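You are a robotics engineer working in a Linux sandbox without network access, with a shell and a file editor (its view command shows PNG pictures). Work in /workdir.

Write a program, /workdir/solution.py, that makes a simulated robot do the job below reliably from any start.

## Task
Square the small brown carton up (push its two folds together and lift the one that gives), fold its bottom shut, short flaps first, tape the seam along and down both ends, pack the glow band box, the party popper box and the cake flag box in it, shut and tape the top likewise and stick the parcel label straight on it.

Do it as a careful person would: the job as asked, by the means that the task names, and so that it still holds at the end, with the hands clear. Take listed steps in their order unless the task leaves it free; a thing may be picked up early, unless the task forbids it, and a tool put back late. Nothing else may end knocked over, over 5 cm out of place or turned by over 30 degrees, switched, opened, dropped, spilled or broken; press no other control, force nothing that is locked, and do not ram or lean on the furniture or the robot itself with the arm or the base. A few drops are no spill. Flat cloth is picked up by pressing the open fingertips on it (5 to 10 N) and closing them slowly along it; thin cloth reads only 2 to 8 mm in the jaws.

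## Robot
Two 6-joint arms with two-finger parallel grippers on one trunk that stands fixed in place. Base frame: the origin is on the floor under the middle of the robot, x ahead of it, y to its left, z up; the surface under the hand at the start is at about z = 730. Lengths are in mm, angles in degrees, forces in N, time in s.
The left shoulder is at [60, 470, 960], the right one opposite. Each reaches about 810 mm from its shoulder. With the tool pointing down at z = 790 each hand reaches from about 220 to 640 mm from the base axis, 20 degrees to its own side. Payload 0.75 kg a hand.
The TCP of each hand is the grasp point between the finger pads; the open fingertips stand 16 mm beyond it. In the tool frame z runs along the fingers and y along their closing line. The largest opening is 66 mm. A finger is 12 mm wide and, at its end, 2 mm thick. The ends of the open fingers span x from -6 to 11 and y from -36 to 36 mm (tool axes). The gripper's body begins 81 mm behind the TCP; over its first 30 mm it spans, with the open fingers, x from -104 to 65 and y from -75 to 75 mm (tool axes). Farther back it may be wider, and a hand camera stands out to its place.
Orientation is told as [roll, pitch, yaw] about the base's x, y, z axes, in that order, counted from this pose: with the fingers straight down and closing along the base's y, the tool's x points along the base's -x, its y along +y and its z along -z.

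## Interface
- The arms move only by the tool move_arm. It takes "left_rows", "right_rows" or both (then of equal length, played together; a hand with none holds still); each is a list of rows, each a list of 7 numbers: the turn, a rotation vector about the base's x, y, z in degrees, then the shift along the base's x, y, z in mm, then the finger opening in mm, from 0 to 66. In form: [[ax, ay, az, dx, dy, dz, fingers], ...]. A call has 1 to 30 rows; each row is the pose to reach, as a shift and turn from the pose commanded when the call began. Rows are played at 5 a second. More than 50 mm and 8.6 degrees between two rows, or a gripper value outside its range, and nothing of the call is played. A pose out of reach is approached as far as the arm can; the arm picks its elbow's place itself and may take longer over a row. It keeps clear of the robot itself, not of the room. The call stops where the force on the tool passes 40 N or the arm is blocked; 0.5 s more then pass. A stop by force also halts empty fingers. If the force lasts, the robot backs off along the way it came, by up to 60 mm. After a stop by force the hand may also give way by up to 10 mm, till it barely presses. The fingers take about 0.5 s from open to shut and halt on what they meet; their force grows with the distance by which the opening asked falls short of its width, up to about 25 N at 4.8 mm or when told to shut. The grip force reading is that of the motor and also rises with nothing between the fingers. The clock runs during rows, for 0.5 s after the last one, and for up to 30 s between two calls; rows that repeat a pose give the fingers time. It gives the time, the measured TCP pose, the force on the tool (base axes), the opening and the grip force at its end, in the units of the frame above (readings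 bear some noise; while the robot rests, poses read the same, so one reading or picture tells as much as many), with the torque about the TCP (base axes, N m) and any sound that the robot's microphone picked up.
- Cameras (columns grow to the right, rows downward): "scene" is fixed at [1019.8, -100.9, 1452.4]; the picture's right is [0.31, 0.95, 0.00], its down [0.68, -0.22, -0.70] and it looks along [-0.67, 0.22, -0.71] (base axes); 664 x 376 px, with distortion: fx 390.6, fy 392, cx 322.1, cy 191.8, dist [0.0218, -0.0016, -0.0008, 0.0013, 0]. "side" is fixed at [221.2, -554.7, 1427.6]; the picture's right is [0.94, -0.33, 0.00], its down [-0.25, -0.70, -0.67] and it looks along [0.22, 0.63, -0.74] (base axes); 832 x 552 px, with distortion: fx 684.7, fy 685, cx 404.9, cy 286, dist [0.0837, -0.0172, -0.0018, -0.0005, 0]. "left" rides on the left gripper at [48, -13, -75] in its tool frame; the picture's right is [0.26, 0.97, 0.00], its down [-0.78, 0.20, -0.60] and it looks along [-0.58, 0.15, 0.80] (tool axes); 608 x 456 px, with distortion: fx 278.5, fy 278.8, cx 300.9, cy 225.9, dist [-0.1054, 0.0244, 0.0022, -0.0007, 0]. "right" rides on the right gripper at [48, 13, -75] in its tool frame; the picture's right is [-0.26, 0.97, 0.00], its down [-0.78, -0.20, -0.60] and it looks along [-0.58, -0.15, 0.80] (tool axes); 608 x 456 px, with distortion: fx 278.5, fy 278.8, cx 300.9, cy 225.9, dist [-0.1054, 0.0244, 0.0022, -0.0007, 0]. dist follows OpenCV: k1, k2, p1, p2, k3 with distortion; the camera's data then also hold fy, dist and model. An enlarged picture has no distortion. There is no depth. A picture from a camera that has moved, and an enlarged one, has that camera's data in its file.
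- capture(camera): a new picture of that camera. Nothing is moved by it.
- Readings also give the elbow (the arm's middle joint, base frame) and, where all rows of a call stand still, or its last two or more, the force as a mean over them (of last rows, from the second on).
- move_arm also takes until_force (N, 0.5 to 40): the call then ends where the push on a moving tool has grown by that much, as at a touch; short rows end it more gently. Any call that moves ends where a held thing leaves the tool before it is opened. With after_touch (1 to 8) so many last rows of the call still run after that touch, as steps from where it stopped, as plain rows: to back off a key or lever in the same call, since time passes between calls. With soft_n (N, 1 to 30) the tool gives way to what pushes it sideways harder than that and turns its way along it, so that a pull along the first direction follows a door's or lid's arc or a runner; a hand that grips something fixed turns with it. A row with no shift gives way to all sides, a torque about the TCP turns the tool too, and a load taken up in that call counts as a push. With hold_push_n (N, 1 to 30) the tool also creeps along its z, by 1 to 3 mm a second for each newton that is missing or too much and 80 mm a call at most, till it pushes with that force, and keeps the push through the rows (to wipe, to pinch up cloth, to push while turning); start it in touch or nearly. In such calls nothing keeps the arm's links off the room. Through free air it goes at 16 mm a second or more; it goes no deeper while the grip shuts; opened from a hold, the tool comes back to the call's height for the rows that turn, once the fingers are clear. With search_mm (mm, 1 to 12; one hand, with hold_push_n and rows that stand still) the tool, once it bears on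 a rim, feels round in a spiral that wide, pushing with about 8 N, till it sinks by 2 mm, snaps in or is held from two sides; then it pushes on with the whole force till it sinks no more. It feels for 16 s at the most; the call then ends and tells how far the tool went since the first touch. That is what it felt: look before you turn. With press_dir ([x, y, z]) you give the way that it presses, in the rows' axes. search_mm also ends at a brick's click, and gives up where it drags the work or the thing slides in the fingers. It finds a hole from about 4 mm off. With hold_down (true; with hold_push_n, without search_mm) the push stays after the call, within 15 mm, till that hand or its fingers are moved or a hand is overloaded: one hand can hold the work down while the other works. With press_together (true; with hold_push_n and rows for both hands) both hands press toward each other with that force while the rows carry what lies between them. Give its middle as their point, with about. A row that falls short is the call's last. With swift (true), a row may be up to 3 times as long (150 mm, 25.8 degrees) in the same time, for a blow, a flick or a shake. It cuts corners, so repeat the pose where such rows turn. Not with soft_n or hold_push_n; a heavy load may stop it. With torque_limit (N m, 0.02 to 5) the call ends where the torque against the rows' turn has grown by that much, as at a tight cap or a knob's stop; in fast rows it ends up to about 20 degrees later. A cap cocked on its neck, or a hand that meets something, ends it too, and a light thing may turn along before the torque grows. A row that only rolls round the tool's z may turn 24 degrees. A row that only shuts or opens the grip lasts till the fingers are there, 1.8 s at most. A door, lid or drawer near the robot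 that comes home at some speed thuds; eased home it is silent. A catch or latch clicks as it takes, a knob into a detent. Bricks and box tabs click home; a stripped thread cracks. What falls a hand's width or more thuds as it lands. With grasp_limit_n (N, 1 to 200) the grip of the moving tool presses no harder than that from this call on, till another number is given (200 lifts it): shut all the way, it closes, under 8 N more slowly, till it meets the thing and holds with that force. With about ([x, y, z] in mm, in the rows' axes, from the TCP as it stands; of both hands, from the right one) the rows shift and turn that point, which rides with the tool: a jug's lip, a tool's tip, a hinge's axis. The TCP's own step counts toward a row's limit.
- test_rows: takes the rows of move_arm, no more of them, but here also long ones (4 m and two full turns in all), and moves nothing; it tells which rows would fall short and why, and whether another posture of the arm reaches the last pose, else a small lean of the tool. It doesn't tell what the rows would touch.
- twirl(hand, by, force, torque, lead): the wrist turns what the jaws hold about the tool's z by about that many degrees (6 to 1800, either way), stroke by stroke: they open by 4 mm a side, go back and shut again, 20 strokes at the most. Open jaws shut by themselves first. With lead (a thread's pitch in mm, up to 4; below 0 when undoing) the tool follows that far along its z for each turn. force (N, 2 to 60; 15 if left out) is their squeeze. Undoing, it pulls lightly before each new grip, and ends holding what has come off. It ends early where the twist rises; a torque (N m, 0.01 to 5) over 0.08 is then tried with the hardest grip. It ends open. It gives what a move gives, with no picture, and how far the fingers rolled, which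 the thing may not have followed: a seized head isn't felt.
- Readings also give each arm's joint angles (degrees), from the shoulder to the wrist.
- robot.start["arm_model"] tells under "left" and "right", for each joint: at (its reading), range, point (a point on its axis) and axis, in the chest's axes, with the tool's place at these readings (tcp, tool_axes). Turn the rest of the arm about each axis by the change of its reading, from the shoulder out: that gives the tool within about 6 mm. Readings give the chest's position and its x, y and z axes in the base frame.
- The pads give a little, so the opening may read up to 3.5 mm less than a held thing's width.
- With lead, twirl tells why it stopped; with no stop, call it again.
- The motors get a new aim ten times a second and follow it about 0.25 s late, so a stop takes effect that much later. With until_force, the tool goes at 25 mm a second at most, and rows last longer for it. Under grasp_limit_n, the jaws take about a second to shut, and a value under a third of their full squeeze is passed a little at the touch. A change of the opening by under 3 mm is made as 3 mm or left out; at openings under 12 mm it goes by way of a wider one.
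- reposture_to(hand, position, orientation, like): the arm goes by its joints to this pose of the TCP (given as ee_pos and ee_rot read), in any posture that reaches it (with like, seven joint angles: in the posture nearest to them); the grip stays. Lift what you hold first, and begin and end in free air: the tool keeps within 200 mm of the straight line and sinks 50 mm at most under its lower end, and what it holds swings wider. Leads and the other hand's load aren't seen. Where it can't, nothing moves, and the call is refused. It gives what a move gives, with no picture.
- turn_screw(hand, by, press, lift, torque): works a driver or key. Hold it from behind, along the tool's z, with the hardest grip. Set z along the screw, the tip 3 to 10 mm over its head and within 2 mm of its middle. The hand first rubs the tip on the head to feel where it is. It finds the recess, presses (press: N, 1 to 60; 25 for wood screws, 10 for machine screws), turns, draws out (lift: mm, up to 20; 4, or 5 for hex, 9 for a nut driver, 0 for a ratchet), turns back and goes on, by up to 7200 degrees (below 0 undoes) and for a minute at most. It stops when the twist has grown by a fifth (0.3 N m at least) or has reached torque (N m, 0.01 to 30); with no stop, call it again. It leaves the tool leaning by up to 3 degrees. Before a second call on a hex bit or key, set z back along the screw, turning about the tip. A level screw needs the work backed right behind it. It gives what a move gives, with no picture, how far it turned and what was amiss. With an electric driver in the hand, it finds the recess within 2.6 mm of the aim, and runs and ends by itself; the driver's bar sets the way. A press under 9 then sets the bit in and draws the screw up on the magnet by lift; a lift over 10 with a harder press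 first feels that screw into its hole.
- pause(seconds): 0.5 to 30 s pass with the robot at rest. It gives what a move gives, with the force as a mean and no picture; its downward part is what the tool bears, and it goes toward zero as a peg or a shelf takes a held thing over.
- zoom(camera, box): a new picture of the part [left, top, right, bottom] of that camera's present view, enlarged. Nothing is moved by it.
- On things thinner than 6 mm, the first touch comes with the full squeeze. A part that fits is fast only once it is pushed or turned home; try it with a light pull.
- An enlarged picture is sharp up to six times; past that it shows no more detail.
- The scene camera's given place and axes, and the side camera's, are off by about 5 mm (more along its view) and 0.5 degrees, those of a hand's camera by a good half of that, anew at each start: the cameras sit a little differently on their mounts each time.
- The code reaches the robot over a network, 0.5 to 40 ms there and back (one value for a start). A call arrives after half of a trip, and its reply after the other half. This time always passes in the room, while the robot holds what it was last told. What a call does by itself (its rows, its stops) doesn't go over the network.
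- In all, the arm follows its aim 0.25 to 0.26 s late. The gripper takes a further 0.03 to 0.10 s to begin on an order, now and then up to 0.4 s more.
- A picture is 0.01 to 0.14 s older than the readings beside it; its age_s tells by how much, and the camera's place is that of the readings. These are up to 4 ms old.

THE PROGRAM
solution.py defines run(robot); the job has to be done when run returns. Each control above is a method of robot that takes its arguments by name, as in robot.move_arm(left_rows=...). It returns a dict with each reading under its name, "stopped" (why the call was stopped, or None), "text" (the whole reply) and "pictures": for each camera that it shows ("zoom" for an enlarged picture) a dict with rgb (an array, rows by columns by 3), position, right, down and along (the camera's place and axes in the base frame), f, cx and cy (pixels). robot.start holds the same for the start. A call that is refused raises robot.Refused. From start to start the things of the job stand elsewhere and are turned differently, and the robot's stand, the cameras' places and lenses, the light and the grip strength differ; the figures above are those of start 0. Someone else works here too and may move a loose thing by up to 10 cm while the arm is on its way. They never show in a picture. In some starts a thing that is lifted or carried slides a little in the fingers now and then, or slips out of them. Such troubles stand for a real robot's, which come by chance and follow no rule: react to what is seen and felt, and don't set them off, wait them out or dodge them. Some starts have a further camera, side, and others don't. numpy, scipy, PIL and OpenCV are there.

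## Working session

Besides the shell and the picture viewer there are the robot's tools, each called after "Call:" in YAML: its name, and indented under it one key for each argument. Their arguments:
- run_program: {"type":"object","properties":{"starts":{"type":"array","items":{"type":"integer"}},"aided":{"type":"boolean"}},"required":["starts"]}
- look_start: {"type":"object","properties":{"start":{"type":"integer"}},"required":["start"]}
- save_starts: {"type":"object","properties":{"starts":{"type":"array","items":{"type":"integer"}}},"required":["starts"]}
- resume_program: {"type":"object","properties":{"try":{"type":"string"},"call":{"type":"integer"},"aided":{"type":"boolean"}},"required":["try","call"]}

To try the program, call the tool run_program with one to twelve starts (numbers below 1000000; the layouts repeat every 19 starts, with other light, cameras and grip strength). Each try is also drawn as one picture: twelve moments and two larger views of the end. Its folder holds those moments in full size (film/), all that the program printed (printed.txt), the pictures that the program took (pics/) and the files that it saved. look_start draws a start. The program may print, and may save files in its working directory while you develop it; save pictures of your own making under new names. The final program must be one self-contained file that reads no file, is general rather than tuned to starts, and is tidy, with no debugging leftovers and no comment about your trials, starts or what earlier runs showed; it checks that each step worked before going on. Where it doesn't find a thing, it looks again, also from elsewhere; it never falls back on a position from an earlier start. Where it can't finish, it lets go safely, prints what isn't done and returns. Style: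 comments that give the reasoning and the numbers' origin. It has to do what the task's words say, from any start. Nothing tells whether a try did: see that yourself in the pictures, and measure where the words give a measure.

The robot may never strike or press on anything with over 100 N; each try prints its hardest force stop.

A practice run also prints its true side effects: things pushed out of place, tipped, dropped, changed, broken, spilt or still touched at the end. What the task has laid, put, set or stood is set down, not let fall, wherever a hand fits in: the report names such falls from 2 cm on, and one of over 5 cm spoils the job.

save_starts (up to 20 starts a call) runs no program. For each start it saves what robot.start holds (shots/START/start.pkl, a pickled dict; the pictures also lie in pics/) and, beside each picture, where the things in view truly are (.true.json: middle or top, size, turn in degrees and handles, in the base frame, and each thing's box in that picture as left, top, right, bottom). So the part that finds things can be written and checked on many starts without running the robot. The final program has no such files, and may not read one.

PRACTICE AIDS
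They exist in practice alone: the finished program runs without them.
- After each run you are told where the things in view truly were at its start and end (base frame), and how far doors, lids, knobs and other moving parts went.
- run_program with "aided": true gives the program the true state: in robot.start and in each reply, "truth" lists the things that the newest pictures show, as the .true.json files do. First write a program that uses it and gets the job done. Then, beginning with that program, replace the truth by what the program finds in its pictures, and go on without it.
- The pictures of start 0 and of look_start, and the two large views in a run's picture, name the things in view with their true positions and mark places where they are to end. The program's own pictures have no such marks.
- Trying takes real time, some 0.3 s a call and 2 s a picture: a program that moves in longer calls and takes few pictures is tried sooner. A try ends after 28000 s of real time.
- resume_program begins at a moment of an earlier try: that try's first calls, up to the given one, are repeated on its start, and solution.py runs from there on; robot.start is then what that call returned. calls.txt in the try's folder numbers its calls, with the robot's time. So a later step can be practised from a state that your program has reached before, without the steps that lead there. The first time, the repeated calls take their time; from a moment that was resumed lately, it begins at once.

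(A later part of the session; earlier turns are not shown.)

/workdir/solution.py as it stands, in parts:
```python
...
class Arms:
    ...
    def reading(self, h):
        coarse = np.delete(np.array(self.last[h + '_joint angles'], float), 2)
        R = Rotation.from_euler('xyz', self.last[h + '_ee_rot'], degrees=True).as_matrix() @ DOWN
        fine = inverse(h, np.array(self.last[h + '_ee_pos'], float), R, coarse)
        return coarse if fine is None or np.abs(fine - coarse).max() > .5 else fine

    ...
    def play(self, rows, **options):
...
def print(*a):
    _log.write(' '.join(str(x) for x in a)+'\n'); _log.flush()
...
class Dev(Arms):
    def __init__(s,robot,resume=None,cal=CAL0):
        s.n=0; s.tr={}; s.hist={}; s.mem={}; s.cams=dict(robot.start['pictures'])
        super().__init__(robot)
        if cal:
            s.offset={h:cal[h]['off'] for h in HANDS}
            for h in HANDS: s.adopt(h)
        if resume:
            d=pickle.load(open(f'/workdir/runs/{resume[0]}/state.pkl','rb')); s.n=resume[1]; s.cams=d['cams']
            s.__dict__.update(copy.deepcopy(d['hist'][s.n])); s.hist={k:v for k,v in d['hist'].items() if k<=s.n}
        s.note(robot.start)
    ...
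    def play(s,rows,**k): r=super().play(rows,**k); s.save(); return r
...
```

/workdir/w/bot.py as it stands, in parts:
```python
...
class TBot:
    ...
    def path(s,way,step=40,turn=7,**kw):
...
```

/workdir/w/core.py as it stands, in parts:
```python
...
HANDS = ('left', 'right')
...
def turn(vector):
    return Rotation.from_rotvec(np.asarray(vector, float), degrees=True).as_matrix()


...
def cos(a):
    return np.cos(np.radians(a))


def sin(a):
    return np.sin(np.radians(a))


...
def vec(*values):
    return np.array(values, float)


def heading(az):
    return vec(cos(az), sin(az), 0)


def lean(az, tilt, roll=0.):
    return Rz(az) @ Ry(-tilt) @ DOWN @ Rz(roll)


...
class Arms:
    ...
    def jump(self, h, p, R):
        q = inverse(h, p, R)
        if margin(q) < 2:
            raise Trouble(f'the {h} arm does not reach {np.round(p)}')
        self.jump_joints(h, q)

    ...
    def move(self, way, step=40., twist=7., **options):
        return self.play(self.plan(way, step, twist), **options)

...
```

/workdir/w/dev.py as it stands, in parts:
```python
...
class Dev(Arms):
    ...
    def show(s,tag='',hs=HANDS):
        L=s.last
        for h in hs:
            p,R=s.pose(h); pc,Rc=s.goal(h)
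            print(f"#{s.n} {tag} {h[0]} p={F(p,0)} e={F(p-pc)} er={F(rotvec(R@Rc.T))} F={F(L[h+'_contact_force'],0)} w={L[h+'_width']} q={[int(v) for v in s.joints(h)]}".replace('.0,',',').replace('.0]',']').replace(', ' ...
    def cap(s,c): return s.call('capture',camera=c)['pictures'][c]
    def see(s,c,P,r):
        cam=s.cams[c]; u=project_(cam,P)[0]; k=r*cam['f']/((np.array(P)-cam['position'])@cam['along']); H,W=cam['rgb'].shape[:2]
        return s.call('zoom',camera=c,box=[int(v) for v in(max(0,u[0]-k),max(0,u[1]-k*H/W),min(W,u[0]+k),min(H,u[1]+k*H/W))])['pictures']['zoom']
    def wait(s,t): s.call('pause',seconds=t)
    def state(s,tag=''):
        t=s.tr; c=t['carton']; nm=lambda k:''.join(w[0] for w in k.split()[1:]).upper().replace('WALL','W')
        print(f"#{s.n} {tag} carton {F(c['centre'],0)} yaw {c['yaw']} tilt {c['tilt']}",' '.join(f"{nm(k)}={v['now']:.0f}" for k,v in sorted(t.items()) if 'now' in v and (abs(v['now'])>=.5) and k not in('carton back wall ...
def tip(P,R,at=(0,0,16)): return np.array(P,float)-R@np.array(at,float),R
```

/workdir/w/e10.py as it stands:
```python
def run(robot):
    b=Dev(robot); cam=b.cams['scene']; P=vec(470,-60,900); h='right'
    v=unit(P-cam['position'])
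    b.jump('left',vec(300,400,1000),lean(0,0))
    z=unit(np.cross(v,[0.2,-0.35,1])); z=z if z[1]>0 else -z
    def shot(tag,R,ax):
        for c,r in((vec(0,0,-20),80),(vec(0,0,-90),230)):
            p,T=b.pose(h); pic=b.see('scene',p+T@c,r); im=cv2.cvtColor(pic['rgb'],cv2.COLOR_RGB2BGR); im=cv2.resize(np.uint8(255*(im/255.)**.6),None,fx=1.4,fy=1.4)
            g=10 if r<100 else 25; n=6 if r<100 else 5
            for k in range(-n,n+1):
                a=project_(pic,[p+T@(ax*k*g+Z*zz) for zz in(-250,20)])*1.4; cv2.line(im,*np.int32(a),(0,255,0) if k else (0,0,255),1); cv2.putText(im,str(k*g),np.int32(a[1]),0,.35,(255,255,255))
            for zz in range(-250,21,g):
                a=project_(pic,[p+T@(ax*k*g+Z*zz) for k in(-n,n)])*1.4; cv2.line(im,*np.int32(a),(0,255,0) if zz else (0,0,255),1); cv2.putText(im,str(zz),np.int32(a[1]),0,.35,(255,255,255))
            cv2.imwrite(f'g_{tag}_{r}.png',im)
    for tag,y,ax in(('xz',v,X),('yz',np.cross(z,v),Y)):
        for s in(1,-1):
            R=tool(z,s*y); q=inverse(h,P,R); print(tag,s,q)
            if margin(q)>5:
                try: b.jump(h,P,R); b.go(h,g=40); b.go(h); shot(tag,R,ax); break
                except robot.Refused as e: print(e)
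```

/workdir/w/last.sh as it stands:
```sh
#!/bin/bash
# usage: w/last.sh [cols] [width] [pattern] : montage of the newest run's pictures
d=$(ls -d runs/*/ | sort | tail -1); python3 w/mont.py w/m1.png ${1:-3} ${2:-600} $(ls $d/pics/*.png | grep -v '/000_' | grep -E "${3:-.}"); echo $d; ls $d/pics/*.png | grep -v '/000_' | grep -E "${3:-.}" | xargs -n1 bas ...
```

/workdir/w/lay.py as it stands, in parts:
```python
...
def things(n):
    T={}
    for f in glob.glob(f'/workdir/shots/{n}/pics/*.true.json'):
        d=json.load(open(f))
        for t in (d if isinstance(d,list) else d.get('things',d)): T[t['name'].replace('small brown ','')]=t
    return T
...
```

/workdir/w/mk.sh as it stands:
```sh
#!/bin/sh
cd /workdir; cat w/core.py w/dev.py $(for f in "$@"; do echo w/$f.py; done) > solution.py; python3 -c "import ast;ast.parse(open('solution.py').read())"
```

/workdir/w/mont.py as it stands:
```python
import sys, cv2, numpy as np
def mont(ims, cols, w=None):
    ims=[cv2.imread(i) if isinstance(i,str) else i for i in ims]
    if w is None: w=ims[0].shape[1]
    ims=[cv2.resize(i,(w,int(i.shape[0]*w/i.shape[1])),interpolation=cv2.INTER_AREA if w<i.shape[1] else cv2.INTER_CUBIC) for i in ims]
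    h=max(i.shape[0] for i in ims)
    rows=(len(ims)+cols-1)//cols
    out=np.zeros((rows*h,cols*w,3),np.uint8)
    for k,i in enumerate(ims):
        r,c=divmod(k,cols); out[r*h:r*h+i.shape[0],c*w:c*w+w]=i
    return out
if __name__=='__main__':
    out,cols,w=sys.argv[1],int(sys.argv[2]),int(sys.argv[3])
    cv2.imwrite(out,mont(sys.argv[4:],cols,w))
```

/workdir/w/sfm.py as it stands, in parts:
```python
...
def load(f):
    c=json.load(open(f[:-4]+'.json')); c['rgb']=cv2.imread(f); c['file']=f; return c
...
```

View /workdir/w/m1.png

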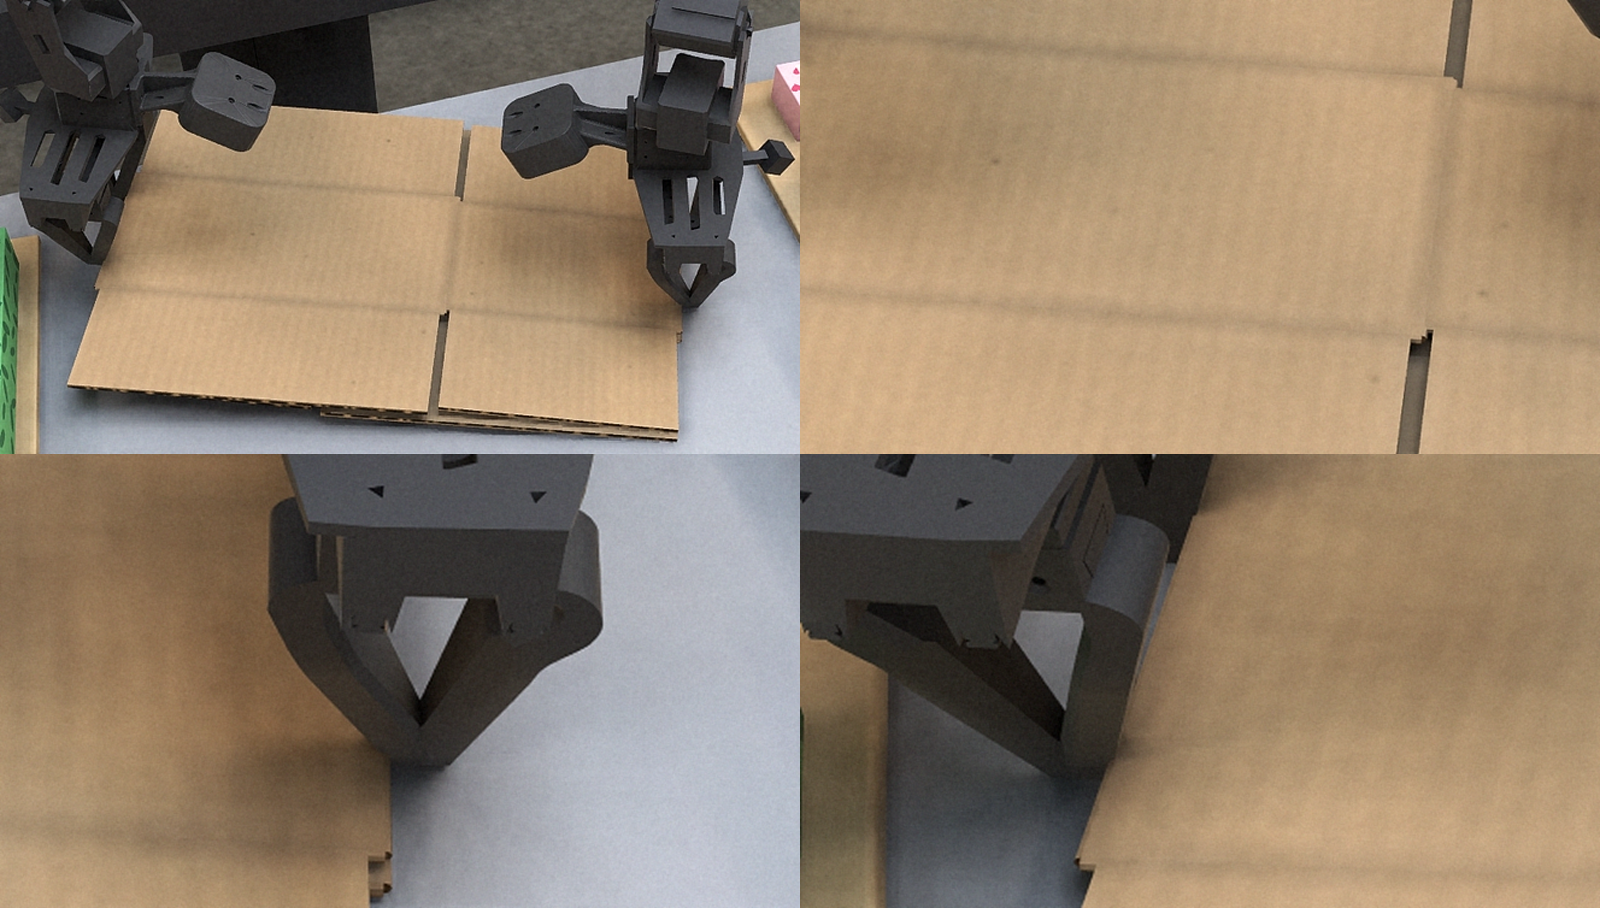

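```bash
cd /workdir && cat > w/dry.py <<'E'
"""kinematic dry run of solution.py: python3 w/dry.py [start]"""
import sys,pickle,os,json,glob,numpy as np,traceback
os.chdir('/tmp'); src=open('/workdir/solution.py').read(); G={}; exec(compile(src,'solution.py','exec'),G)
from scipy.spatial.transform import Rotation as Ro
n=int(sys.argv[1]) if len(sys.argv)>1 else 0
sys.path.insert(0,'/workdir/w'); import lay
class R:
    class Refused(Exception): pass
    def __init__(s):
        s.start=pickle.load(open(f'/workdir/shots/{n}/start.pkl','rb')); s.start['truth']=[dict(t) for t in lay.things(n).values()]
        s.q={h:np.delete(np.array(s.start[h+'_joint angles'],float),2) for h in G['HANDS']}; s.w={h:66 for h in s.q}; s.calls=0; s.sing={}
    def rep(s):
        r=dict(s.start,stopped=None,text='',truth=[]); s.calls+=1
        for h,q in s.q.items():
            if s.b is not None: q=s.b.aim[h]-s.b.offset[h]
            p,T=G['forward'](h,q); r.update({h+'_ee_pos':p,h+'_ee_rot':Ro.from_matrix(T@G['DOWN']).as_euler('xyz',degrees=True),h+'_joint angles':np.insert(q,2,0),h+'_width':round(s.b.grip[h],1)})
        return r
    def move_arm(s,**k): return s.rep()
    pause=move_arm
    def reposture_to(s,hand,like,**k): s.b.aim[hand]=np.delete(like,2)+s.b.offset[hand]; return s.rep()
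    def capture(s,camera): return s.rep()
    def zoom(s,camera,box): r=s.rep(); r['pictures']={'zoom':s.start['pictures'][camera]}; return r
r=R(); A=G['Arms']; init=A.__init__; play=A.play; quiet=len(sys.argv)<3
def i2(self,*a,**k): r.b=self; init(self,*a,**k)
def p2(self,rows,**k):
    for h in rows[0]:
        Q=np.array([x[h][0] for x in rows]); m=np.abs(Q[:,4]).min(); mg=min(G['margin'](q) for q in Q)
        if m<18 or mg<5: print(f'  call {getattr(self,"n",0)+1} {h}: |q4| {m:.0f} margin {mg:.0f}',np.round(Q[-1]))
    return play(self,rows,**k)
A.__init__=i2; A.play=p2
if quiet: G['print']=lambda *a:None
try: G['run'](r); print('dry ok',r.calls)
except Exception: print(''.join(traceback.format_exc().splitlines(True)[-9:]))
E
cat >> w/mk.sh <<'E'
[ -n "$NODRY" ] || python3 w/dry.py ${START:-0}
E
sed -i 's/z=unit(np.cross(v,\[0.2,-0.35,1\])); z=z if z\[1\]>0 else -z/z=unit(vec(.6,.35,-.7)); z=unit(z-v*(v@z))/; s/P=vec(470,-60,900)/P=vec(520,-100,880)/' w/e10.py; w/mk.sh e10; python3 w/dry.py 0 v
```

```text
  call 3 right: |q4| 13 margin 40 [ 43.  30.  98. -88.  13.  25.]
  call 4 right: |q4| 13 margin 40 [ 43.  30.  98. -88.  13.  25.]
  call 8 right: |q4| 13 margin 40 [ 43.  30.  98. -88.  13. 115.]
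  call 9 right: |q4| 13 margin 40 [ 43.  30.  98. -88.  13. 115.]
dry ok 11
xz 1 [ 43.05488575  30.12815187  98.37785817 -87.89101752  12.64373667
  25.29392845]
  call 3 right: |q4| 13 margin 40 [ 43.  30.  98. -88.  13.  25.]
  call 4 right: |q4| 13 margin 40 [ 43.  30.  98. -88.  13.  25.]
yz 1 [ 43.05488575  30.12815187  98.37785817 -87.89101752  12.64373667
 115.29392845]
  call 8 right: |q4| 13 margin 40 [ 43.  30.  98. -88.  13. 115.]
  call 9 right: |q4| 13 margin 40 [ 43.  30.  98. -88.  13. 115.]
dry ok 11
```

Call:
run_program:
  starts: [0]

```text
start 0: the program ran to its end; ended at 9 s after 11 calls; force stops 0; side effects: none; picture: runs/016_start0/film.png
truly, at the start (base frame, mm): small brown carton middle [415.0, 80.0, 732.0], turned -111.0 degrees; glow band box middle [407.0, -246.0, 757.0], turned -5.0 degrees; small brown carton inside top [373.0, 96.0, 808.0], turned -111.0 degrees; party popper box middle [438.0, 362.0, 760.0], turned -93.0 degrees; cake flag box middle [353.0, 366.0, 755.0], turned -93.0 degrees; parcel label middle [553.0, 355.0, 814.0], turned -93.0 degrees; small brown carton back wall middle [361.0, -60.0, 741.0], turned to 178.0 degrees (shut 90.0, open 0.0); small brown carton right wall middle [348.0, -93.0, 734.0], turned to 2.0 degrees (shut 90.0, open 0.0); small brown carton back bottom flap middle [278.0, -28.0, 741.0], turned to 0.0 degrees (shut 90.0, open 0.0); small brown carton back top flap middle [444.0, -92.0, 741.0], turned to 0.0 degrees (shut 90.0, open 0.0); small brown carton right bottom flap middle [269.0, -62.0, 734.0], turned to -0.0 degrees (shut 90.0, open 0.0); small brown carton right top flap middle [427.0, -124.0, 734.0], turned to -0.0 degrees (shut 90.0, open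 0.0); order board middle [478.0, 360.0, 734.0], turned -93.0 degrees; label feeder middle [579.0, 354.0, 776.0], turned -93.0 degrees; yellow birthday t-shirt middle [400.0, 619.0, 758.0], its own corners (two of the hem, then the upper outer ends) [[337.0, 637.0, 732.0], [366.0, 550.0, 732.0], [396.0, 523.0, 731.0], [356.0, 701.0, 731.0]], the middle of its top edge [500.0, 598.0, 732.0], 20% lying open; small brown carton front bottom flap middle [332.0, 112.0, 732.0], turned to 0.0 degrees (shut 90.0, open 0.0)
truly, at the end (base frame, mm): small brown carton middle [415.0, 80.0, 732.0], turned -111.0 degrees; glow band box middle [407.0, -246.0, 757.0], turned -5.0 degrees; small brown carton inside top [373.0, 96.0, 808.0], turned -111.0 degrees; party popper box middle [438.0, 362.0, 760.0], turned -93.0 degrees; cake flag box middle [353.0, 366.0, 755.0], turned -93.0 degrees; parcel label middle [553.0, 355.0, 814.0], turned -93.0 degrees; small brown carton back top flap middle [444.0, -92.0, 741.0], turned to 0.0 degrees (shut 90.0, open 0.0); small brown carton right top flap middle [427.0, -124.0, 734.0], turned to -0.0 degrees (shut 90.0, open 0.0); small brown carton front top flap middle [498.0, 48.0, 732.0], turned to 0.0 degrees (shut 90.0, open 0.0); small brown carton back wall middle [361.0, -60.0, 741.0], turned to 178.0 degrees (shut 90.0, open 0.0); small brown carton right wall middle [348.0, -93.0, 734.0], turned to 2.0 degrees (shut 90.0, open 0.0); small brown carton left top flap middle [507.0, 82.0, 738.0], turned to 0.0 degrees (shut 90.0, open 0.0); small brown carton left wall middle [428.0, 112.0, 738.0], turned to 2.0 degrees (shut 90.0, open 0.0); small brown carton back bottom flap middle [278.0, -28.0, 741.0], turned to 0.0 degrees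 (shut 90.0, open 0.0); carton leaflet middle [789.0, -13.0, 863.0], turned -90.0 degrees; small brown carton right bottom flap middle [269.0, -62.0, 734.0], turned to -0.0 degrees (shut 90.0, open 0.0)
truly, parts that move: small brown carton back wall turns from 90 (shut) to 0 (open) degrees: 178 at the start, 178 to 178 on the way, 178 at the end; small brown carton right wall turns from 90 (shut) to 0 (open) degrees: 2 at the start, 2 to 2 on the way, 2 at the end; small brown carton back bottom flap turns from 90 (shut) to 0 (open) degrees: 0 at the start, 0 to 0 on the way, 0 at the end; small brown carton back top flap turns from 90 (shut) to 0 (open) degrees: 0 at the start, 0 to 0 on the way, 0 at the end; small brown carton right bottom flap turns from 90 (shut) to 0 (open) degrees: -0 at the start, -0 to -0 on the way, -0 at the end; small brown carton right top flap turns from 90 (shut) to 0 (open) degrees: -0 at the start, -0 to -0 on the way, -0 at the end; small brown carton front bottom flap turns from 90 (shut) to 0 (open) degrees: 0 at the start, 0 to 0 on the way, 0 at the end; small brown carton left wall turns from 90 (shut) to 0 (open) degrees: 2 at the start, 2 to 2 on the way, 2 at the end
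```

```bash
cd /workdir && python3 w/mont.py w/m1.png 2 930 runs/016_start0/g_*.png
```

```text
(no output)
```

View /workdir/w/m1.png

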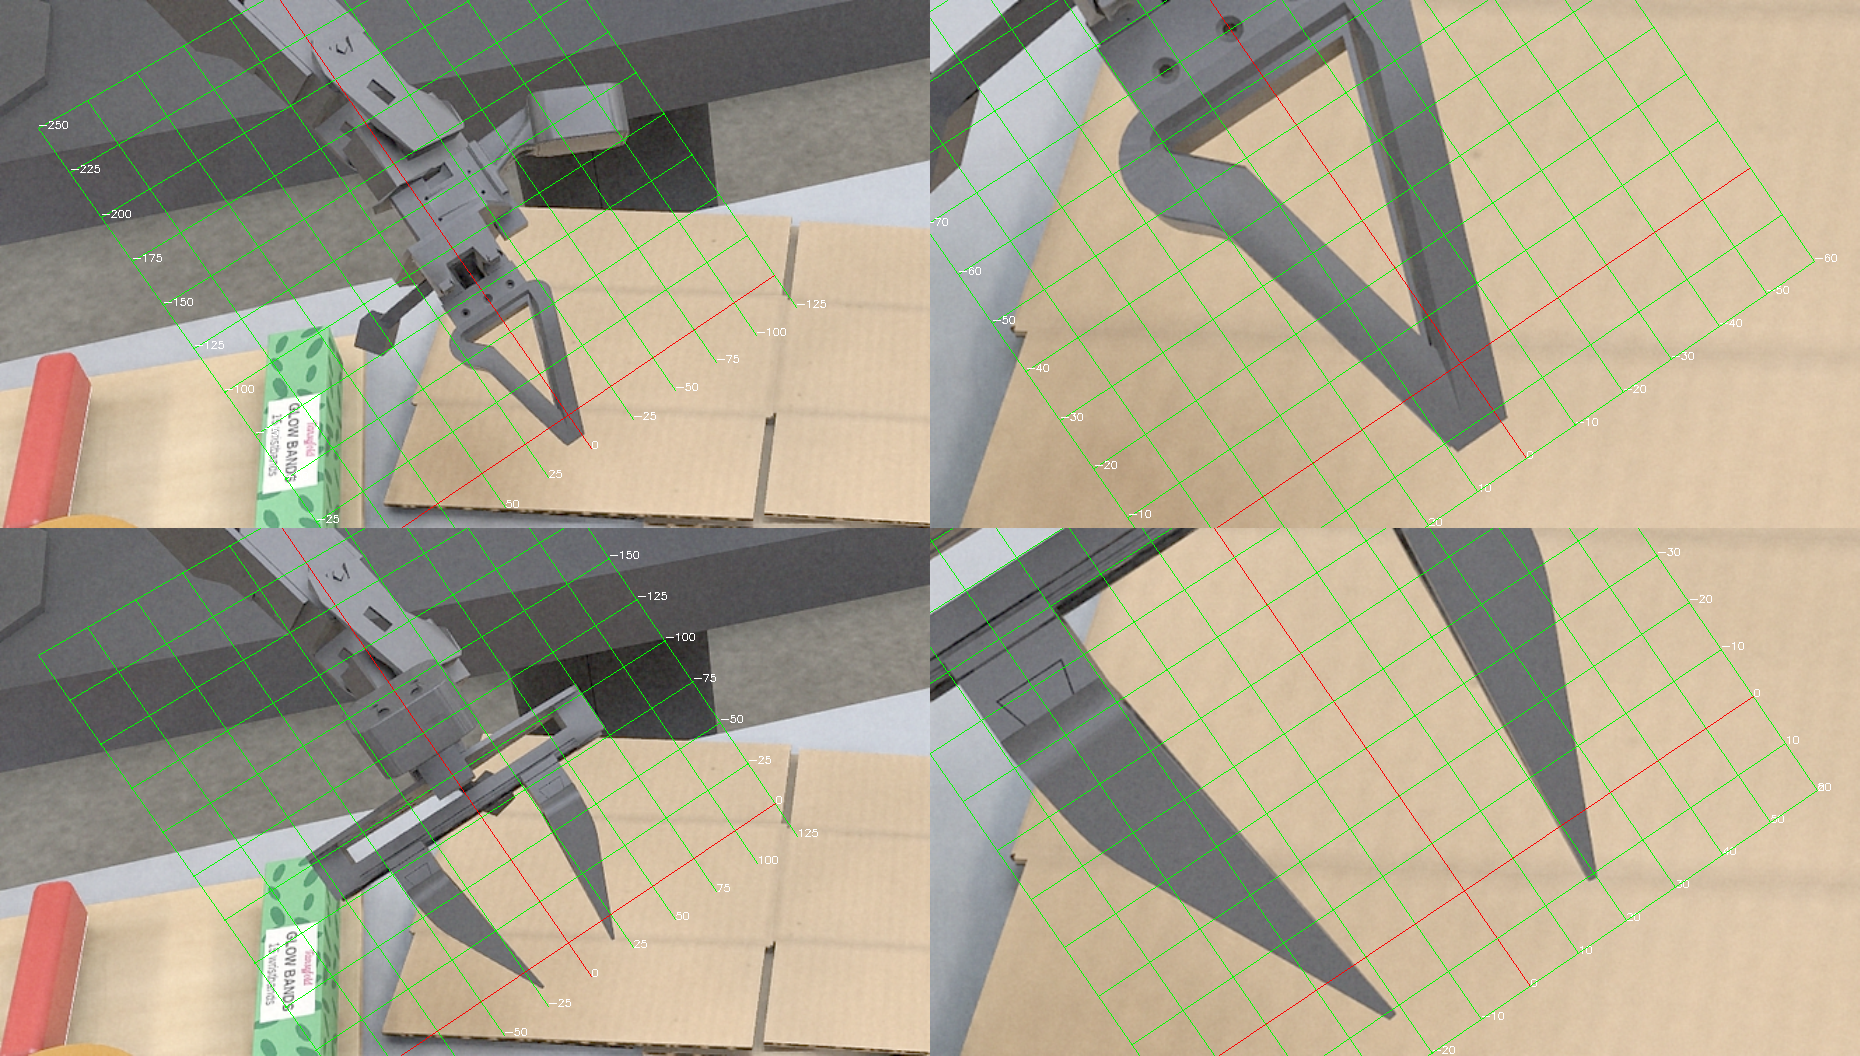

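```bash
cd /workdir
cat > w/e8.py <<'E'
def run(robot):
    b=Dev(robot); C=vec(415,80,730); az=69; u=heading(az)
    Rl=lean(az+180,19); Rr=lean(az,19)
    L=C+110*u; F0=C-260*u
    T=(-5,0,16)
    def both(l,r,**k): return b.move([{'left':(*tip(l,Rl,T),50),'right':(*tip(r,Rr,T),50)}],**k)
    def st(t): b.cap('scene'); b.state(t); b.show(t)
    b.jump('left',*tip(L+15*u+120*Z,Rl)); b.jump('right',*tip(F0-12*u+120*Z,Rr))
    both(L+15*u+30*Z,F0-12*u+30*Z)
    both(L+15*u+3*Z,F0-12*u+4*Z,step=10)
    both(L-2*u+3*Z,F0+2*u+4*Z,step=4); st('touch');  b.see('scene',L,50);b.see('scene',F0,50)
    for d,z in ((8,8),(12,20),(16,25),(20,25),(24,25),(28,25),(32,25)):
        both(L-d*u+3*Z,F0+d*.7*u+(4+z)*Z,step=4); st(f'd{d}')
        if b.tr['carton right wall']['now']>4: break
    b.see('scene',C-70*u+40*Z,260)
E
w/mk.sh e8
```

```text
  call 3 right: |q4| 16 margin 49 [ 44.  21. 127.  29.  16. -51.]
  call 4 right: |q4| 13 margin 44 [ 44.  26. 127.  39.  13. -61.]
  call 5 right: |q4| 13 margin 43 [ 45.  27. 124.  34.  14. -55.]
  call 9 right: |q4| 14 margin 43 [ 46.  26. 123.  30.  15. -51.]
  call 11 right: |q4| 15 margin 44 [ 46.  24. 123.  26.  17. -47.]
  call 13 right: |q4| 17 margin 46 [ 46.  24. 122.  24.  18. -45.]
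dry ok 23
```

Call:
run_program:
  starts: [0]
  aided: true

```text
start 0: the program ran to its end; ended at 11 s after 15 calls; force stops 0; side effects: ship carton right is still touched; ship carton back is still touched; ship carton left is still touched; picture: runs/017_start0/film.png
truly, at the start (base frame, mm): small brown carton middle [415.0, 80.0, 732.0], turned -111.0 degrees; glow band box middle [407.0, -246.0, 757.0], turned -5.0 degrees; small brown carton inside top [373.0, 96.0, 808.0], turned -111.0 degrees; party popper box middle [438.0, 362.0, 760.0], turned -93.0 degrees; cake flag box middle [353.0, 366.0, 755.0], turned -93.0 degrees; parcel label middle [553.0, 355.0, 814.0], turned -93.0 degrees; small brown carton back wall middle [361.0, -60.0, 741.0], turned to 178.0 degrees (shut 90.0, open 0.0); small brown carton right wall middle [348.0, -93.0, 734.0], turned to 2.0 degrees (shut 90.0, open 0.0); small brown carton back bottom flap middle [278.0, -28.0, 741.0], turned to 0.0 degrees (shut 90.0, open 0.0); small brown carton back top flap middle [444.0, -92.0, 741.0], turned to 0.0 degrees (shut 90.0, open 0.0); small brown carton right bottom flap middle [269.0, -62.0, 734.0], turned to -0.0 degrees (shut 90.0, open 0.0); small brown carton right top flap middle [427.0, -124.0, 734.0], turned to -0.0 degrees (shut 90.0, open 0.0); order board middle [478.0, 360.0, 734.0], turned -93.0 degrees; label feeder middle [579.0, 354.0, 776.0], turned -93.0 degrees; yellow birthday t-shirt middle [400.0, 619.0, 758.0], its own corners (two of the hem, then the upper outer ends) [[337.0, 637.0, 732.0], [366.0, 550.0, 732.0], [396.0, 523.0, 731.0], [356.0, 701.0, 731.0]], the middle of its top edge [500.0, 598.0, 732.0], 20%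 lying open; small brown carton front bottom flap middle [332.0, 112.0, 732.0], turned to 0.0 degrees (shut 90.0, open 0.0)
truly, at the end (base frame, mm): small brown carton middle [418.0, 81.0, 732.0], turned -110.0 degrees; glow band box middle [407.0, -246.0, 757.0], turned -5.0 degrees; small brown carton inside top [376.0, 96.0, 808.0], turned -110.0 degrees; party popper box middle [438.0, 362.0, 760.0], turned -93.0 degrees; cake flag box middle [353.0, 366.0, 755.0], turned -93.0 degrees; parcel label middle [553.0, 355.0, 814.0], turned -93.0 degrees; small brown carton left wall middle [430.0, 114.0, 743.0], turned to 5.6 degrees (shut 90.0, open 0.0); small brown carton right wall middle [354.0, -93.0, 739.0], turned to 5.6 degrees (shut 90.0, open 0.0); small brown carton right bottom flap middle [275.0, -63.0, 739.0], turned to -0.0 degrees (shut 90.0, open 0.0); small brown carton left bottom flap middle [350.0, 144.0, 743.0], turned to 0.0 degrees (shut 90.0, open 0.0); small brown carton back wall middle [367.0, -59.0, 750.0], turned to 174.4 degrees (shut 90.0, open 0.0); small brown carton left top flap middle [510.0, 85.0, 743.0], turned to 0.0 degrees (shut 90.0, open 0.0); small brown carton right top flap middle [434.0, -122.0, 739.0], turned to -0.0 degrees (shut 90.0, open 0.0); small brown carton back bottom flap middle [283.0, -29.0, 750.0], turned to 0.0 degrees (shut 90.0, open 0.0); small brown carton front bottom flap middle [334.0, 111.0, 732.0], turned to 0.0 degrees (shut 90.0, open 0.0); small brown carton front top flap middle [501.0, 50.0, 732.0], turned to 0.0 degrees (shut 90.0, open 0.0)
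truly, parts that move: small brown carton back wall turns from 90 (shut) to 0 (open) degrees: 178 at the start, 174.4 to 178 on the way, 174.4 at the end; small brown carton right wall turns from 90 (shut) to 0 (open) degrees: 2 at the start, 2 to 5.6 on the way, 5.6 at the end; small brown carton back bottom flap turns from 90 (shut) to 0 (open) degrees: 0 at the start, 0 to 0 on the way, 0 at the end; small brown carton back top flap turns from 90 (shut) to 0 (open) degrees: 0 at the start, 0 to 0 on the way, 0 at the end; small brown carton right bottom flap turns from 90 (shut) to 0 (open) degrees: -0 at the start, -0 to -0 on the way, -0 at the end; small brown carton right top flap turns from 90 (shut) to 0 (open) degrees: -0 at the start, -0 to -0 on the way, -0 at the end; small brown carton front bottom flap turns from 90 (shut) to 0 (open) degrees: 0 at the start, 0 to 0 on the way, 0 at the end; small brown carton left wall turns from 90 (shut) to 0 (open) degrees: 2 at the start, 2 to 5.6 on the way, 5.6 at the end
```

```bash
cd /workdir && cat runs/017_start0/log.txt | cut -c1-200; w/last.sh 3 560 zoom
```

```text
#6 touch carton [415.0, 80.0, 732.0] yaw -111.0 tilt 0 LW=2 RW=2
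#6 touch l p=[463,195,749] e=[5.7,4.9,2.3] er=[-0.1,-0.5,0.5] F=[-4,8,7] w=49.8 q=[26,43,87,25,48,-100]
#6 touch r p=[320,-173,749] e=[1.4,-2.8,1.9] er=[-0.3,-0.2,0.7] F=[-8,-15,13] w=49.5 q=[44,26,123,32,13,-55]
#10 d8 carton [416.0, 83.0, 732.0] yaw -111.0 tilt 0 LW=2 RW=2
#10 d8 l p=[462,190,749] e=[6.5,5.9,2.5] er=[0,-0.6,0.5] F=[-6,10,5] w=49.8 q=[27,43,87,25,48,-99]
#10 d8 r p=[319,-168,752] e=[-1.6,-1.3,-3.8] er=[-0.7,0.4,-0] F=[-4,-6,-5] w=49.5 q=[45,26,123,28,15,-49]
#12 d12 carton [417.0, 81.0, 734.0] yaw -110.0 tilt 1 LW=2 RW=2
#12 d12 l p=[463,189,749] e=[8.9,8.3,2.4] er=[0.2,-0.6,0.9] F=[-7,13,8] w=49.8 q=[27,43,87,24,48,-99]
#12 d12 r p=[318,-168,761] e=[-3,-3.8,-7] er=[-1.4,0.7,0] F=[-3,-8,-7] w=49.5 q=[46,25,122,23,17,-44]
#14 d16 carton [418.0, 81.0, 732.0] yaw -110.0 tilt 0 LW=5 RW=5
#14 d16 l p=[463,189,749] e=[10.8,11.7,2.3] er=[0.2,-0.7,1.1] F=[-5,14,10] w=50.0 q=[27,43,87,24,48,-98]
#14 d16 r p=[318,-167,764] e=[-4.5,-5.8,-8.5] er=[-1.5,1,0] F=[-3,-9,-6] w=49.5 q=[46,24,122,22,18,-43]
runs/017_start0/
008_zoom.png 009_zoom.png 016_zoom.png 
```

```bash
cd /workdir && cat > w/e9.py <<'E'
def run(robot):
    b=Dev(robot,resume=('017_start0',14)); az=69; u=heading(az); v=heading(az-90); B0=vec(418,81,730)+110*u; T=(-5,0,16)
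    def st(t): b.see('scene',B0-200*u+60*Z,300); b.state(t); b.show(t)
    def at(a,sq=0,back=0):
        B=B0-np.interp(a,[15,60],[0,70])*u-np.interp(a,[15,60],[0,30])*v
        ll=np.interp(a,[35,100],[19,62]); lr=np.interp(a,[10,80],[19,60]); side=np.interp(a,[5,30],[0,-25])
        r=np.interp(a,[45,80],[150,130])
        C=B-220*u+r*(-cos(a)*u+sin(a)*Z)+(3.5-4*cos(a))*Z-3.5*sin(a)*u
        return {'left':(*tip(B+(3+np.interp(a,[35,100],[0,12]))*Z+(3.5*sin(a)-sq)*u,lean(az+180,ll),T),50),'right':(*tip(C+(sq-back)*u,turn(side*u)@lean(az,lr),T),50)}
    b.move([at(9,10),at(14,5),at(20,3)],step=5); st(20)
    b.move([at(a,2) for a in(25,30,35,40,45)],step=8); st(45)
    b.move([at(a,2) for a in(50,55,60,65,70)],step=8); st(70)
    b.move([at(a,2) for a in(75,80,85,90)],step=8); st(90)
    for k in(20,40,60,80): b.move([at(90,2,k)],step=8); b.wait(2); st(f'back{k}')
E
w/mk.sh e9
```

```text
  call 15 right: |q4| 6 margin 45 [ 53.  18. 131. -70.   7.  49.]
  call 17 right: |q4| 9 margin 30 [  58.    8.  144. -145.   20.  121.]
  call 19 right: |q4| 22 margin 1 [  56.   11.  144. -174.   33.  147.]
    b.move([at(a,2) for a in(75,80,85,90)],step=8); st(90)
    ~~~~~~^^^^^^^^^^^^^^^^^^^^^^^^^^^^^^^^^^^^^^^^
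  File "solution.py", line 227, in move
    return self.play(self.plan(way, step, twist), **options)
                     ~~~~~~~~~^^^^^^^^^^^^^^^^^^
  File "solution.py", line 196, in plan
    raise Trouble(f'the {h} arm does not reach {np.round(p)} {q[h]}')
Trouble: the right arm does not reach [ 305. -124.  865.] [  55.36588552   13.56875668  142.53838879 -177.55807249   36.60584507
  149.80897503]
```

```bash
cd /workdir && cat > w/e9.py <<'E'
def run(robot):
    b=Dev(robot,resume=('017_start0',14)); B0=vec(418,81,730)+110*heading(69); T=(-5,0,16)
    def st(t): b.see('scene',vec(400,0,800),300); b.state(t); b.show(t)
    def at(a,sq=0,back=0):
        k=np.interp(a,[12,45],[0,1]); az=69+21*k; u=heading(az); B=B0+k*(vec(400,140,730)-B0)+np.interp(a,[45,70],[0,-30])*u
        ll=np.interp(a,[35,100],[19,62]); lr=np.interp(a,[30,80],[19,60])
        r=np.interp(a,[45,80],[150,130])
        C=B-220*u+r*(-cos(a)*u+sin(a)*Z)+(3.5-4*cos(a))*Z-3.5*sin(a)*u
        return {'left':(*tip(B+(3+np.interp(a,[35,100],[0,12]))*Z+(3.5*sin(a)-sq)*u,lean(az+180,ll),T),50),'right':(*tip(C+(sq-back)*u,lean(az,lr),T),50)}
    b.move([at(9,10),at(12,6),at(16,4),at(20,3)],step=5); st(20)
    b.move([at(a,3) for a in(25,30,35,40,45)],step=8); st(45)
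    b.move([at(a,2) for a in(50,55,60,65,70)],step=8); st(70)
    b.move([at(a,2) for a in(75,80,85,90)],step=8); st(90)
    for k in(20,40,60): b.move([at(90,2,k)],step=8); b.wait(2); st(f'back{k}')
E
w/mk.sh e9
```

```text
  call 15 right: |q4| 17 margin 45 [ 40.  21. 121.  26.  24. -56.]
dry ok 17
```

Call:
resume_program:
  try: "017_start0"
  call: 14
  aided: true

```text
start 0: the program ran to its end; ended at 32 s after 17 calls; force stops 0; side effects: none; picture: runs/018_start0/film.png
truly, at the start (base frame, mm): small brown carton middle [415.0, 80.0, 732.0], turned -111.0 degrees; glow band box middle [407.0, -246.0, 757.0], turned -5.0 degrees; small brown carton inside top [373.0, 96.0, 808.0], turned -111.0 degrees; party popper box middle [438.0, 362.0, 760.0], turned -93.0 degrees; cake flag box middle [353.0, 366.0, 755.0], turned -93.0 degrees; parcel label middle [553.0, 355.0, 814.0], turned -93.0 degrees; small brown carton back wall middle [361.0, -60.0, 741.0], turned to 178.0 degrees (shut 90.0, open 0.0); small brown carton right wall middle [348.0, -93.0, 734.0], turned to 2.0 degrees (shut 90.0, open 0.0); small brown carton back bottom flap middle [278.0, -28.0, 741.0], turned to 0.0 degrees (shut 90.0, open 0.0); small brown carton back top flap middle [444.0, -92.0, 741.0], turned to 0.0 degrees (shut 90.0, open 0.0); small brown carton right bottom flap middle [269.0, -62.0, 734.0], turned to -0.0 degrees (shut 90.0, open 0.0); small brown carton right top flap middle [427.0, -124.0, 734.0], turned to -0.0 degrees (shut 90.0, open 0.0); order board middle [478.0, 360.0, 734.0], turned -93.0 degrees; label feeder middle [579.0, 354.0, 776.0], turned -93.0 degrees; yellow birthday t-shirt middle [400.0, 619.0, 758.0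], its own corners (two of the hem, then the upper outer ends) [[337.0, 637.0, 732.0], [366.0, 550.0, 732.0], [396.0, 523.0, 731.0], [356.0, 701.0, 731.0]], the middle of its top edge [500.0, 598.0, 732.0], 20% lying open; small brown carton front bottom flap middle [332.0, 112.0, 732.0], turned to 0.0 degrees (shut 90.0, open 0.0)
truly, at the end (base frame, mm): small brown carton middle [375.0, 6.0, 732.0], turned -96.0 degrees; glow band box middle [417.0, -291.0, 757.0], turned -1.0 degrees; small brown carton inside top [330.0, 10.0, 808.0], turned -96.0 degrees; party popper box middle [438.0, 362.0, 760.0], turned -93.0 degrees; cake flag box middle [353.0, 366.0, 755.0], turned -93.0 degrees; parcel label middle [553.0, 355.0, 814.0], turned -93.0 degrees; small brown carton left wall middle [378.0, 41.0, 738.0], turned to 2.0 degrees (shut 90.0, open 0.0); small brown carton left top flap middle [463.0, 32.0, 738.0], turned to 0.0 degrees (shut 90.0, open 0.0); small brown carton left bottom flap middle [294.0, 49.0, 738.0], turned to 0.0 degrees (shut 90.0, open 0.0); small brown carton back wall middle [359.0, -143.0, 741.0], turned to 178.0 degrees (shut 90.0, open 0.0); small brown carton right top flap middle [440.0, -187.0, 734.0], turned to 0.2 degrees (shut 90.0, open 0.0); small brown carton back top flap middle [448.0, -152.0, 741.0], turned to -0.0 degrees (shut 90.0, open 0.0); small brown carton right wall middle [356.0, -179.0, 734.0], turned to 2.0 degrees (shut 90.0, open 0.0); small brown carton front top flap middle [463.0, -3.0, 732.0], turned to 0.0 degrees (shut 90.0, open 0.0); small brown carton front bottom flap middle [286.0, 15.0, 732.0], turned to 0.1 degrees (shut 90.0, open 0.0); small brown carton right bottom flap middle [271.0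, -170.0, 734.0], turned to 0.0 degrees (shut 90.0, open 0.0)
truly, parts that move: small brown carton back wall turns from 90 (shut) to 0 (open) degrees: 178 at the start, 174.7 to 178 on the way, 178 at the end; small brown carton right wall turns from 90 (shut) to 0 (open) degrees: 2 at the start, 2 to 5.3 on the way, 2 at the end; small brown carton back bottom flap turns from 90 (shut) to 0 (open) degrees: 0 at the start, 0 to 0 on the way, 0 at the end; small brown carton back top flap turns from 90 (shut) to 0 (open) degrees: 0 at the start, 0 to 0 on the way, -0 at the end; small brown carton right bottom flap turns from 90 (shut) to 0 (open) degrees: -0 at the start, -0 to -0 on the way, 0 at the end; small brown carton right top flap turns from 90 (shut) to 0 (open) degrees: -0 at the start, -0 to 0.2 on the way, 0.2 at the end; small brown carton front bottom flap turns from 90 (shut) to 0 (open) degrees: 0 at the start, 0 to 0.1 on the way, 0.1 at the end; small brown carton left wall turns from 90 (shut) to 0 (open) degrees: 2 at the start, 2 to 5.3 on the way, 2 at the end
```

```bash
cd /workdir && cat runs/018_start0/log.txt | cut -c1-200; w/last.sh 4 450 zoom
```

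```text
#16 20 carton [410.0, 73.0, 732.0] yaw -107.0 tilt 0 LW=2 RW=2
#16 20 l p=[450,183,749] e=[3.8,1.8,2.3] er=[0,-0.4,0.1] F=[11,-2,-1] w=49.5 q=[28,41,91,26,45,-95]
#16 20 r p=[343,-181,794] e=[0.6,0.5,-0.3] er=[0,-0.1,-0.2] F=[-2,-1,-6] w=49.5 q=[40,20,121,25,24,-55]
#18 45 carton [385.0, 40.0, 732.0] yaw -99.0 tilt 0 LW=2 RW=2
#18 45 l p=[409,158,749] e=[8.8,7.1,2] er=[0.5,-0.9,-0.1] F=[8,5,2] w=49.2 q=[33,36,104,42,30,-93]
#18 45 r p=[401,-198,847] e=[1.3,0.5,-0.3] er=[-0.2,-0.3,-0] F=[-9,-3,1] w=49.5 q=[26,20,112,44,41,-96]
#20 70 carton [382.0, 8.0, 734.0] yaw -97.0 tilt 1 LW=2 RW=2
#20 70 l p=[404,130,748] e=[3.7,4.3,0.5] er=[0.5,-0.4,-0] F=[-1,7,9] w=50.0 q=[31,40,107,79,35,-128]
#20 70 r p=[401,-175,864] e=[0.6,-1.2,-1.5] er=[-0.5,-0.2,0.3] F=[2,1,4] w=49.5 q=[22,22,116,75,48,-125]
#22 90 carton [375.0, 6.0, 732.0] yaw -96.0 tilt 0 LW=2 RW=2
#22 90 l p=[401,129,747] e=[1.3,1.3,-0.9] er=[0.1,-0.2,0.2] F=[2,-1,4] w=49.5 q=[27,44,109,97,47,-148]
#22 90 r p=[400,-128,866] e=[0.2,0.3,-1.3] er=[-0.3,-0.1,0] F=[-8,-5,4] w=49.5 q=[26,27,113,88,50,-133]
#25 back20 carton [375.0, 6.0, 732.0] yaw -96.0 tilt 0 LW=2 RW=2
#25 back20 l p=[401,129,747] e=[1.1,1.5,-0.9] er=[-0.1,-0.3,0.4] F=[1,-1,4] w=49.8 q=[27,44,109,98,47,-149]
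#25 back20 r p=[400,-148,864] e=[-0.1,-0.4,-2.8] er=[-0.4,-0,0.4] F=[7,5,-5] w=49.5 q=[23,26,115,86,52,-134]
#28 back40 carton [375.0, 6.0, 732.0] yaw -96.0 tilt 0 LW=2 RW=2
#28 back40 l p=[401,129,747] e=[1.1,1.5,-0.9] er=[-0.2,-0.2,0.3] F=[1,-2,4] w=50.0 q=[27,44,109,98,47,-149]
#28 back40 r p=[399,-168,865] e=[-0.6,-0.2,-2.2] er=[-0.3,-0.1,0.5] F=[7,3,-5] w=49.5 q=[20,25,117,85,54,-135]
#31 back60 carton [375.0, 6.0, 732.0] yaw -96.0 tilt 0 LW=2 RW=2
#31 back60 l p=[401,129,747] e=[1,1.5,-0.9] er=[-0.2,-0.2,0.4] F=[1,-1,4] w=50.0 q=[27,44,109,98,47,-149]
#31 back60 r p=[400,-189,865] e=[0.4,-1.4,-2.1] er=[-0.2,0,0.3] F=[6,3,-6] w=49.5 q=[17,24,118,83,56,-136]
runs/018_start0/
019_zoom.png 022_zoom.png 024_zoom.png 026_zoom.png 030_zoom.png 033_zoom.png 037_zoom.png 
```

View /workdir/w/m1.png

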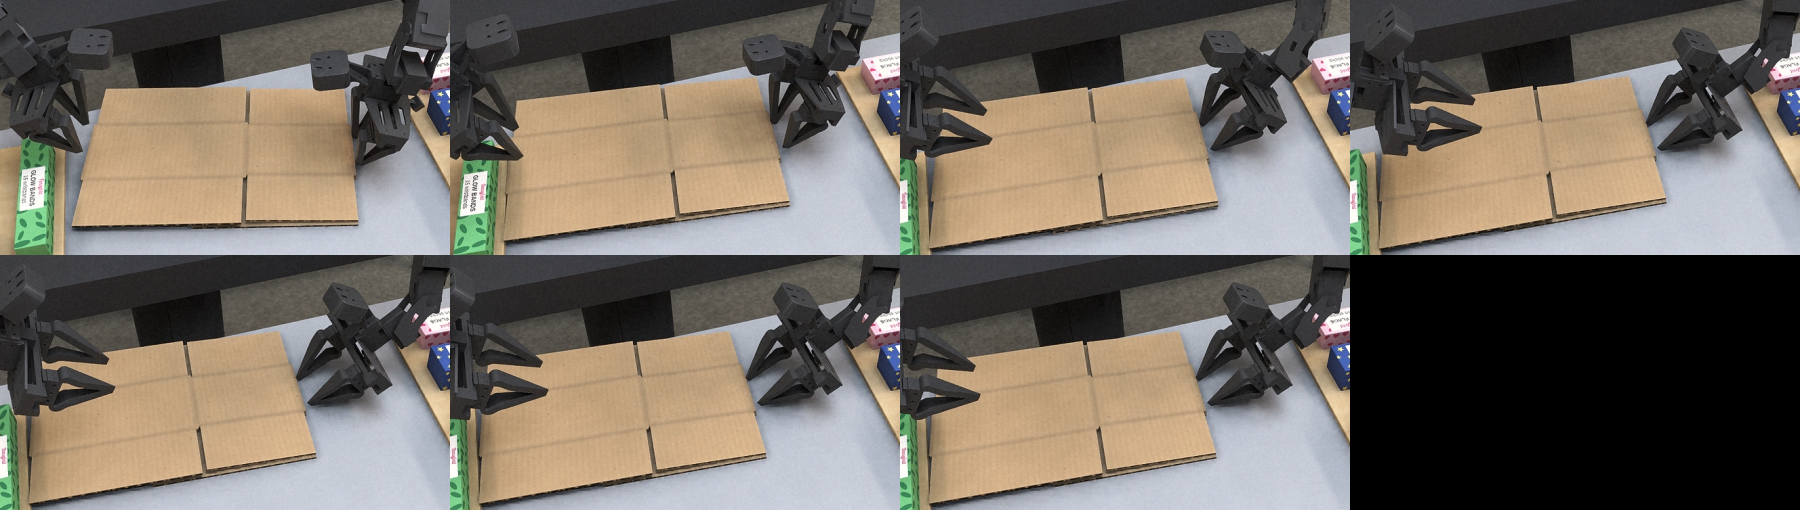

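```bash
cd /workdir
cat > w/e11.py <<'E'
def drag(b,C0,az0,C1,az1):
    def at(k,z):
        az=az0+k*(az1-az0); u=heading(az); C=C0+k*(C1-C0)
        return {'left':(*tip(C+60*u+(9+z)*Z,lean(az+180,0)),50),'right':(*tip(C-190*u+(13+z)*Z,lean(az,0)),50)}
    for h in HANDS: b.jump(h,*at(0,100)[h][:2])
    b.move([at(0,20)]); b.move([at(0,-8)],step=10); b.show('press')
    b.move([at(k,-8) for k in(.25,.5,.75,1)],step=10); b.show('dragged'); b.move([at(1,50)]); b.cap('scene'); b.state()
def run(robot):
    b=Dev(robot); drag(b,vec(415,80,730),69,vec(390,105,730),90)
    t=b.tr['carton']; az=t['yaw']+180; u=heading(az); B0=vec(*t['centre'][:2],730)+110*u; T=(-5,0,16)
    def st(t): b.see('scene',vec(400,0,800),300); b.state(t); b.show(t)
    def at(a,sq,lift=0,back=0):
        B=B0+np.interp(a,[15,70],[0,-100])*u
        ll=np.interp(a,[35,100],[20,62]); lr=np.interp(a,[20,80],[16,55])
        C=B-220*u+150*(-cos(a)*u+sin(a)*Z)+3.5*Z-3.5*sin(a)*u
        d=np.interp(a,[15,45,90],[4,22,45]); f=min(107-lr,max(a,1))if 107-lr<a else 107-lr
        C=C+d*(cos(f)*u-sin(f)*Z)
        return {'left':(*tip(B+(5+lift+np.interp(a,[35,100],[0,12]))*Z+(3.5*sin(a)-sq*.55)*u,lean(az+180,ll),T),50),'right':(*tip(C+lift*Z+(sq*.45-back)*u,lean(az,lr),T),50)}
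    b.move([at(2,-24,45)]); b.move([at(2,-24,15)]); b.move([at(2,-24,1),at(2,0)],step=5); st('touch')
    b.move([at(2,30)],step=4); st('sq')
    for a,s in((7,30),(9,36),(14,34),(20,25)): b.move([at(a,s)],step=4); st(a)
    if b.tr['carton right wall']['now']<10: return
    b.move([at(a,s) for a,s in((25,15),(30,10),(35,6),(40,4),(45,2))],step=8); st(45)
    b.move([at(a,0) for a in(50,55,60,65,70)],step=8); st(70)
    b.move([at(a,0) for a in(75,80,85,90)],step=8); st(90)
    for k in(15,30,45): b.move([at(90,0,0,k)],step=8); b.wait(2); st(f'back{k}')
E
w/mk.sh e11
```

```text
  call 10 right: |q4| 16 margin 43 [ 46.  27. 122.  22.  17. -43.]
  call 12 right: |q4| 17 margin 41 [ 47.  29. 119.  19.  18. -40.]
dry ok 21
```

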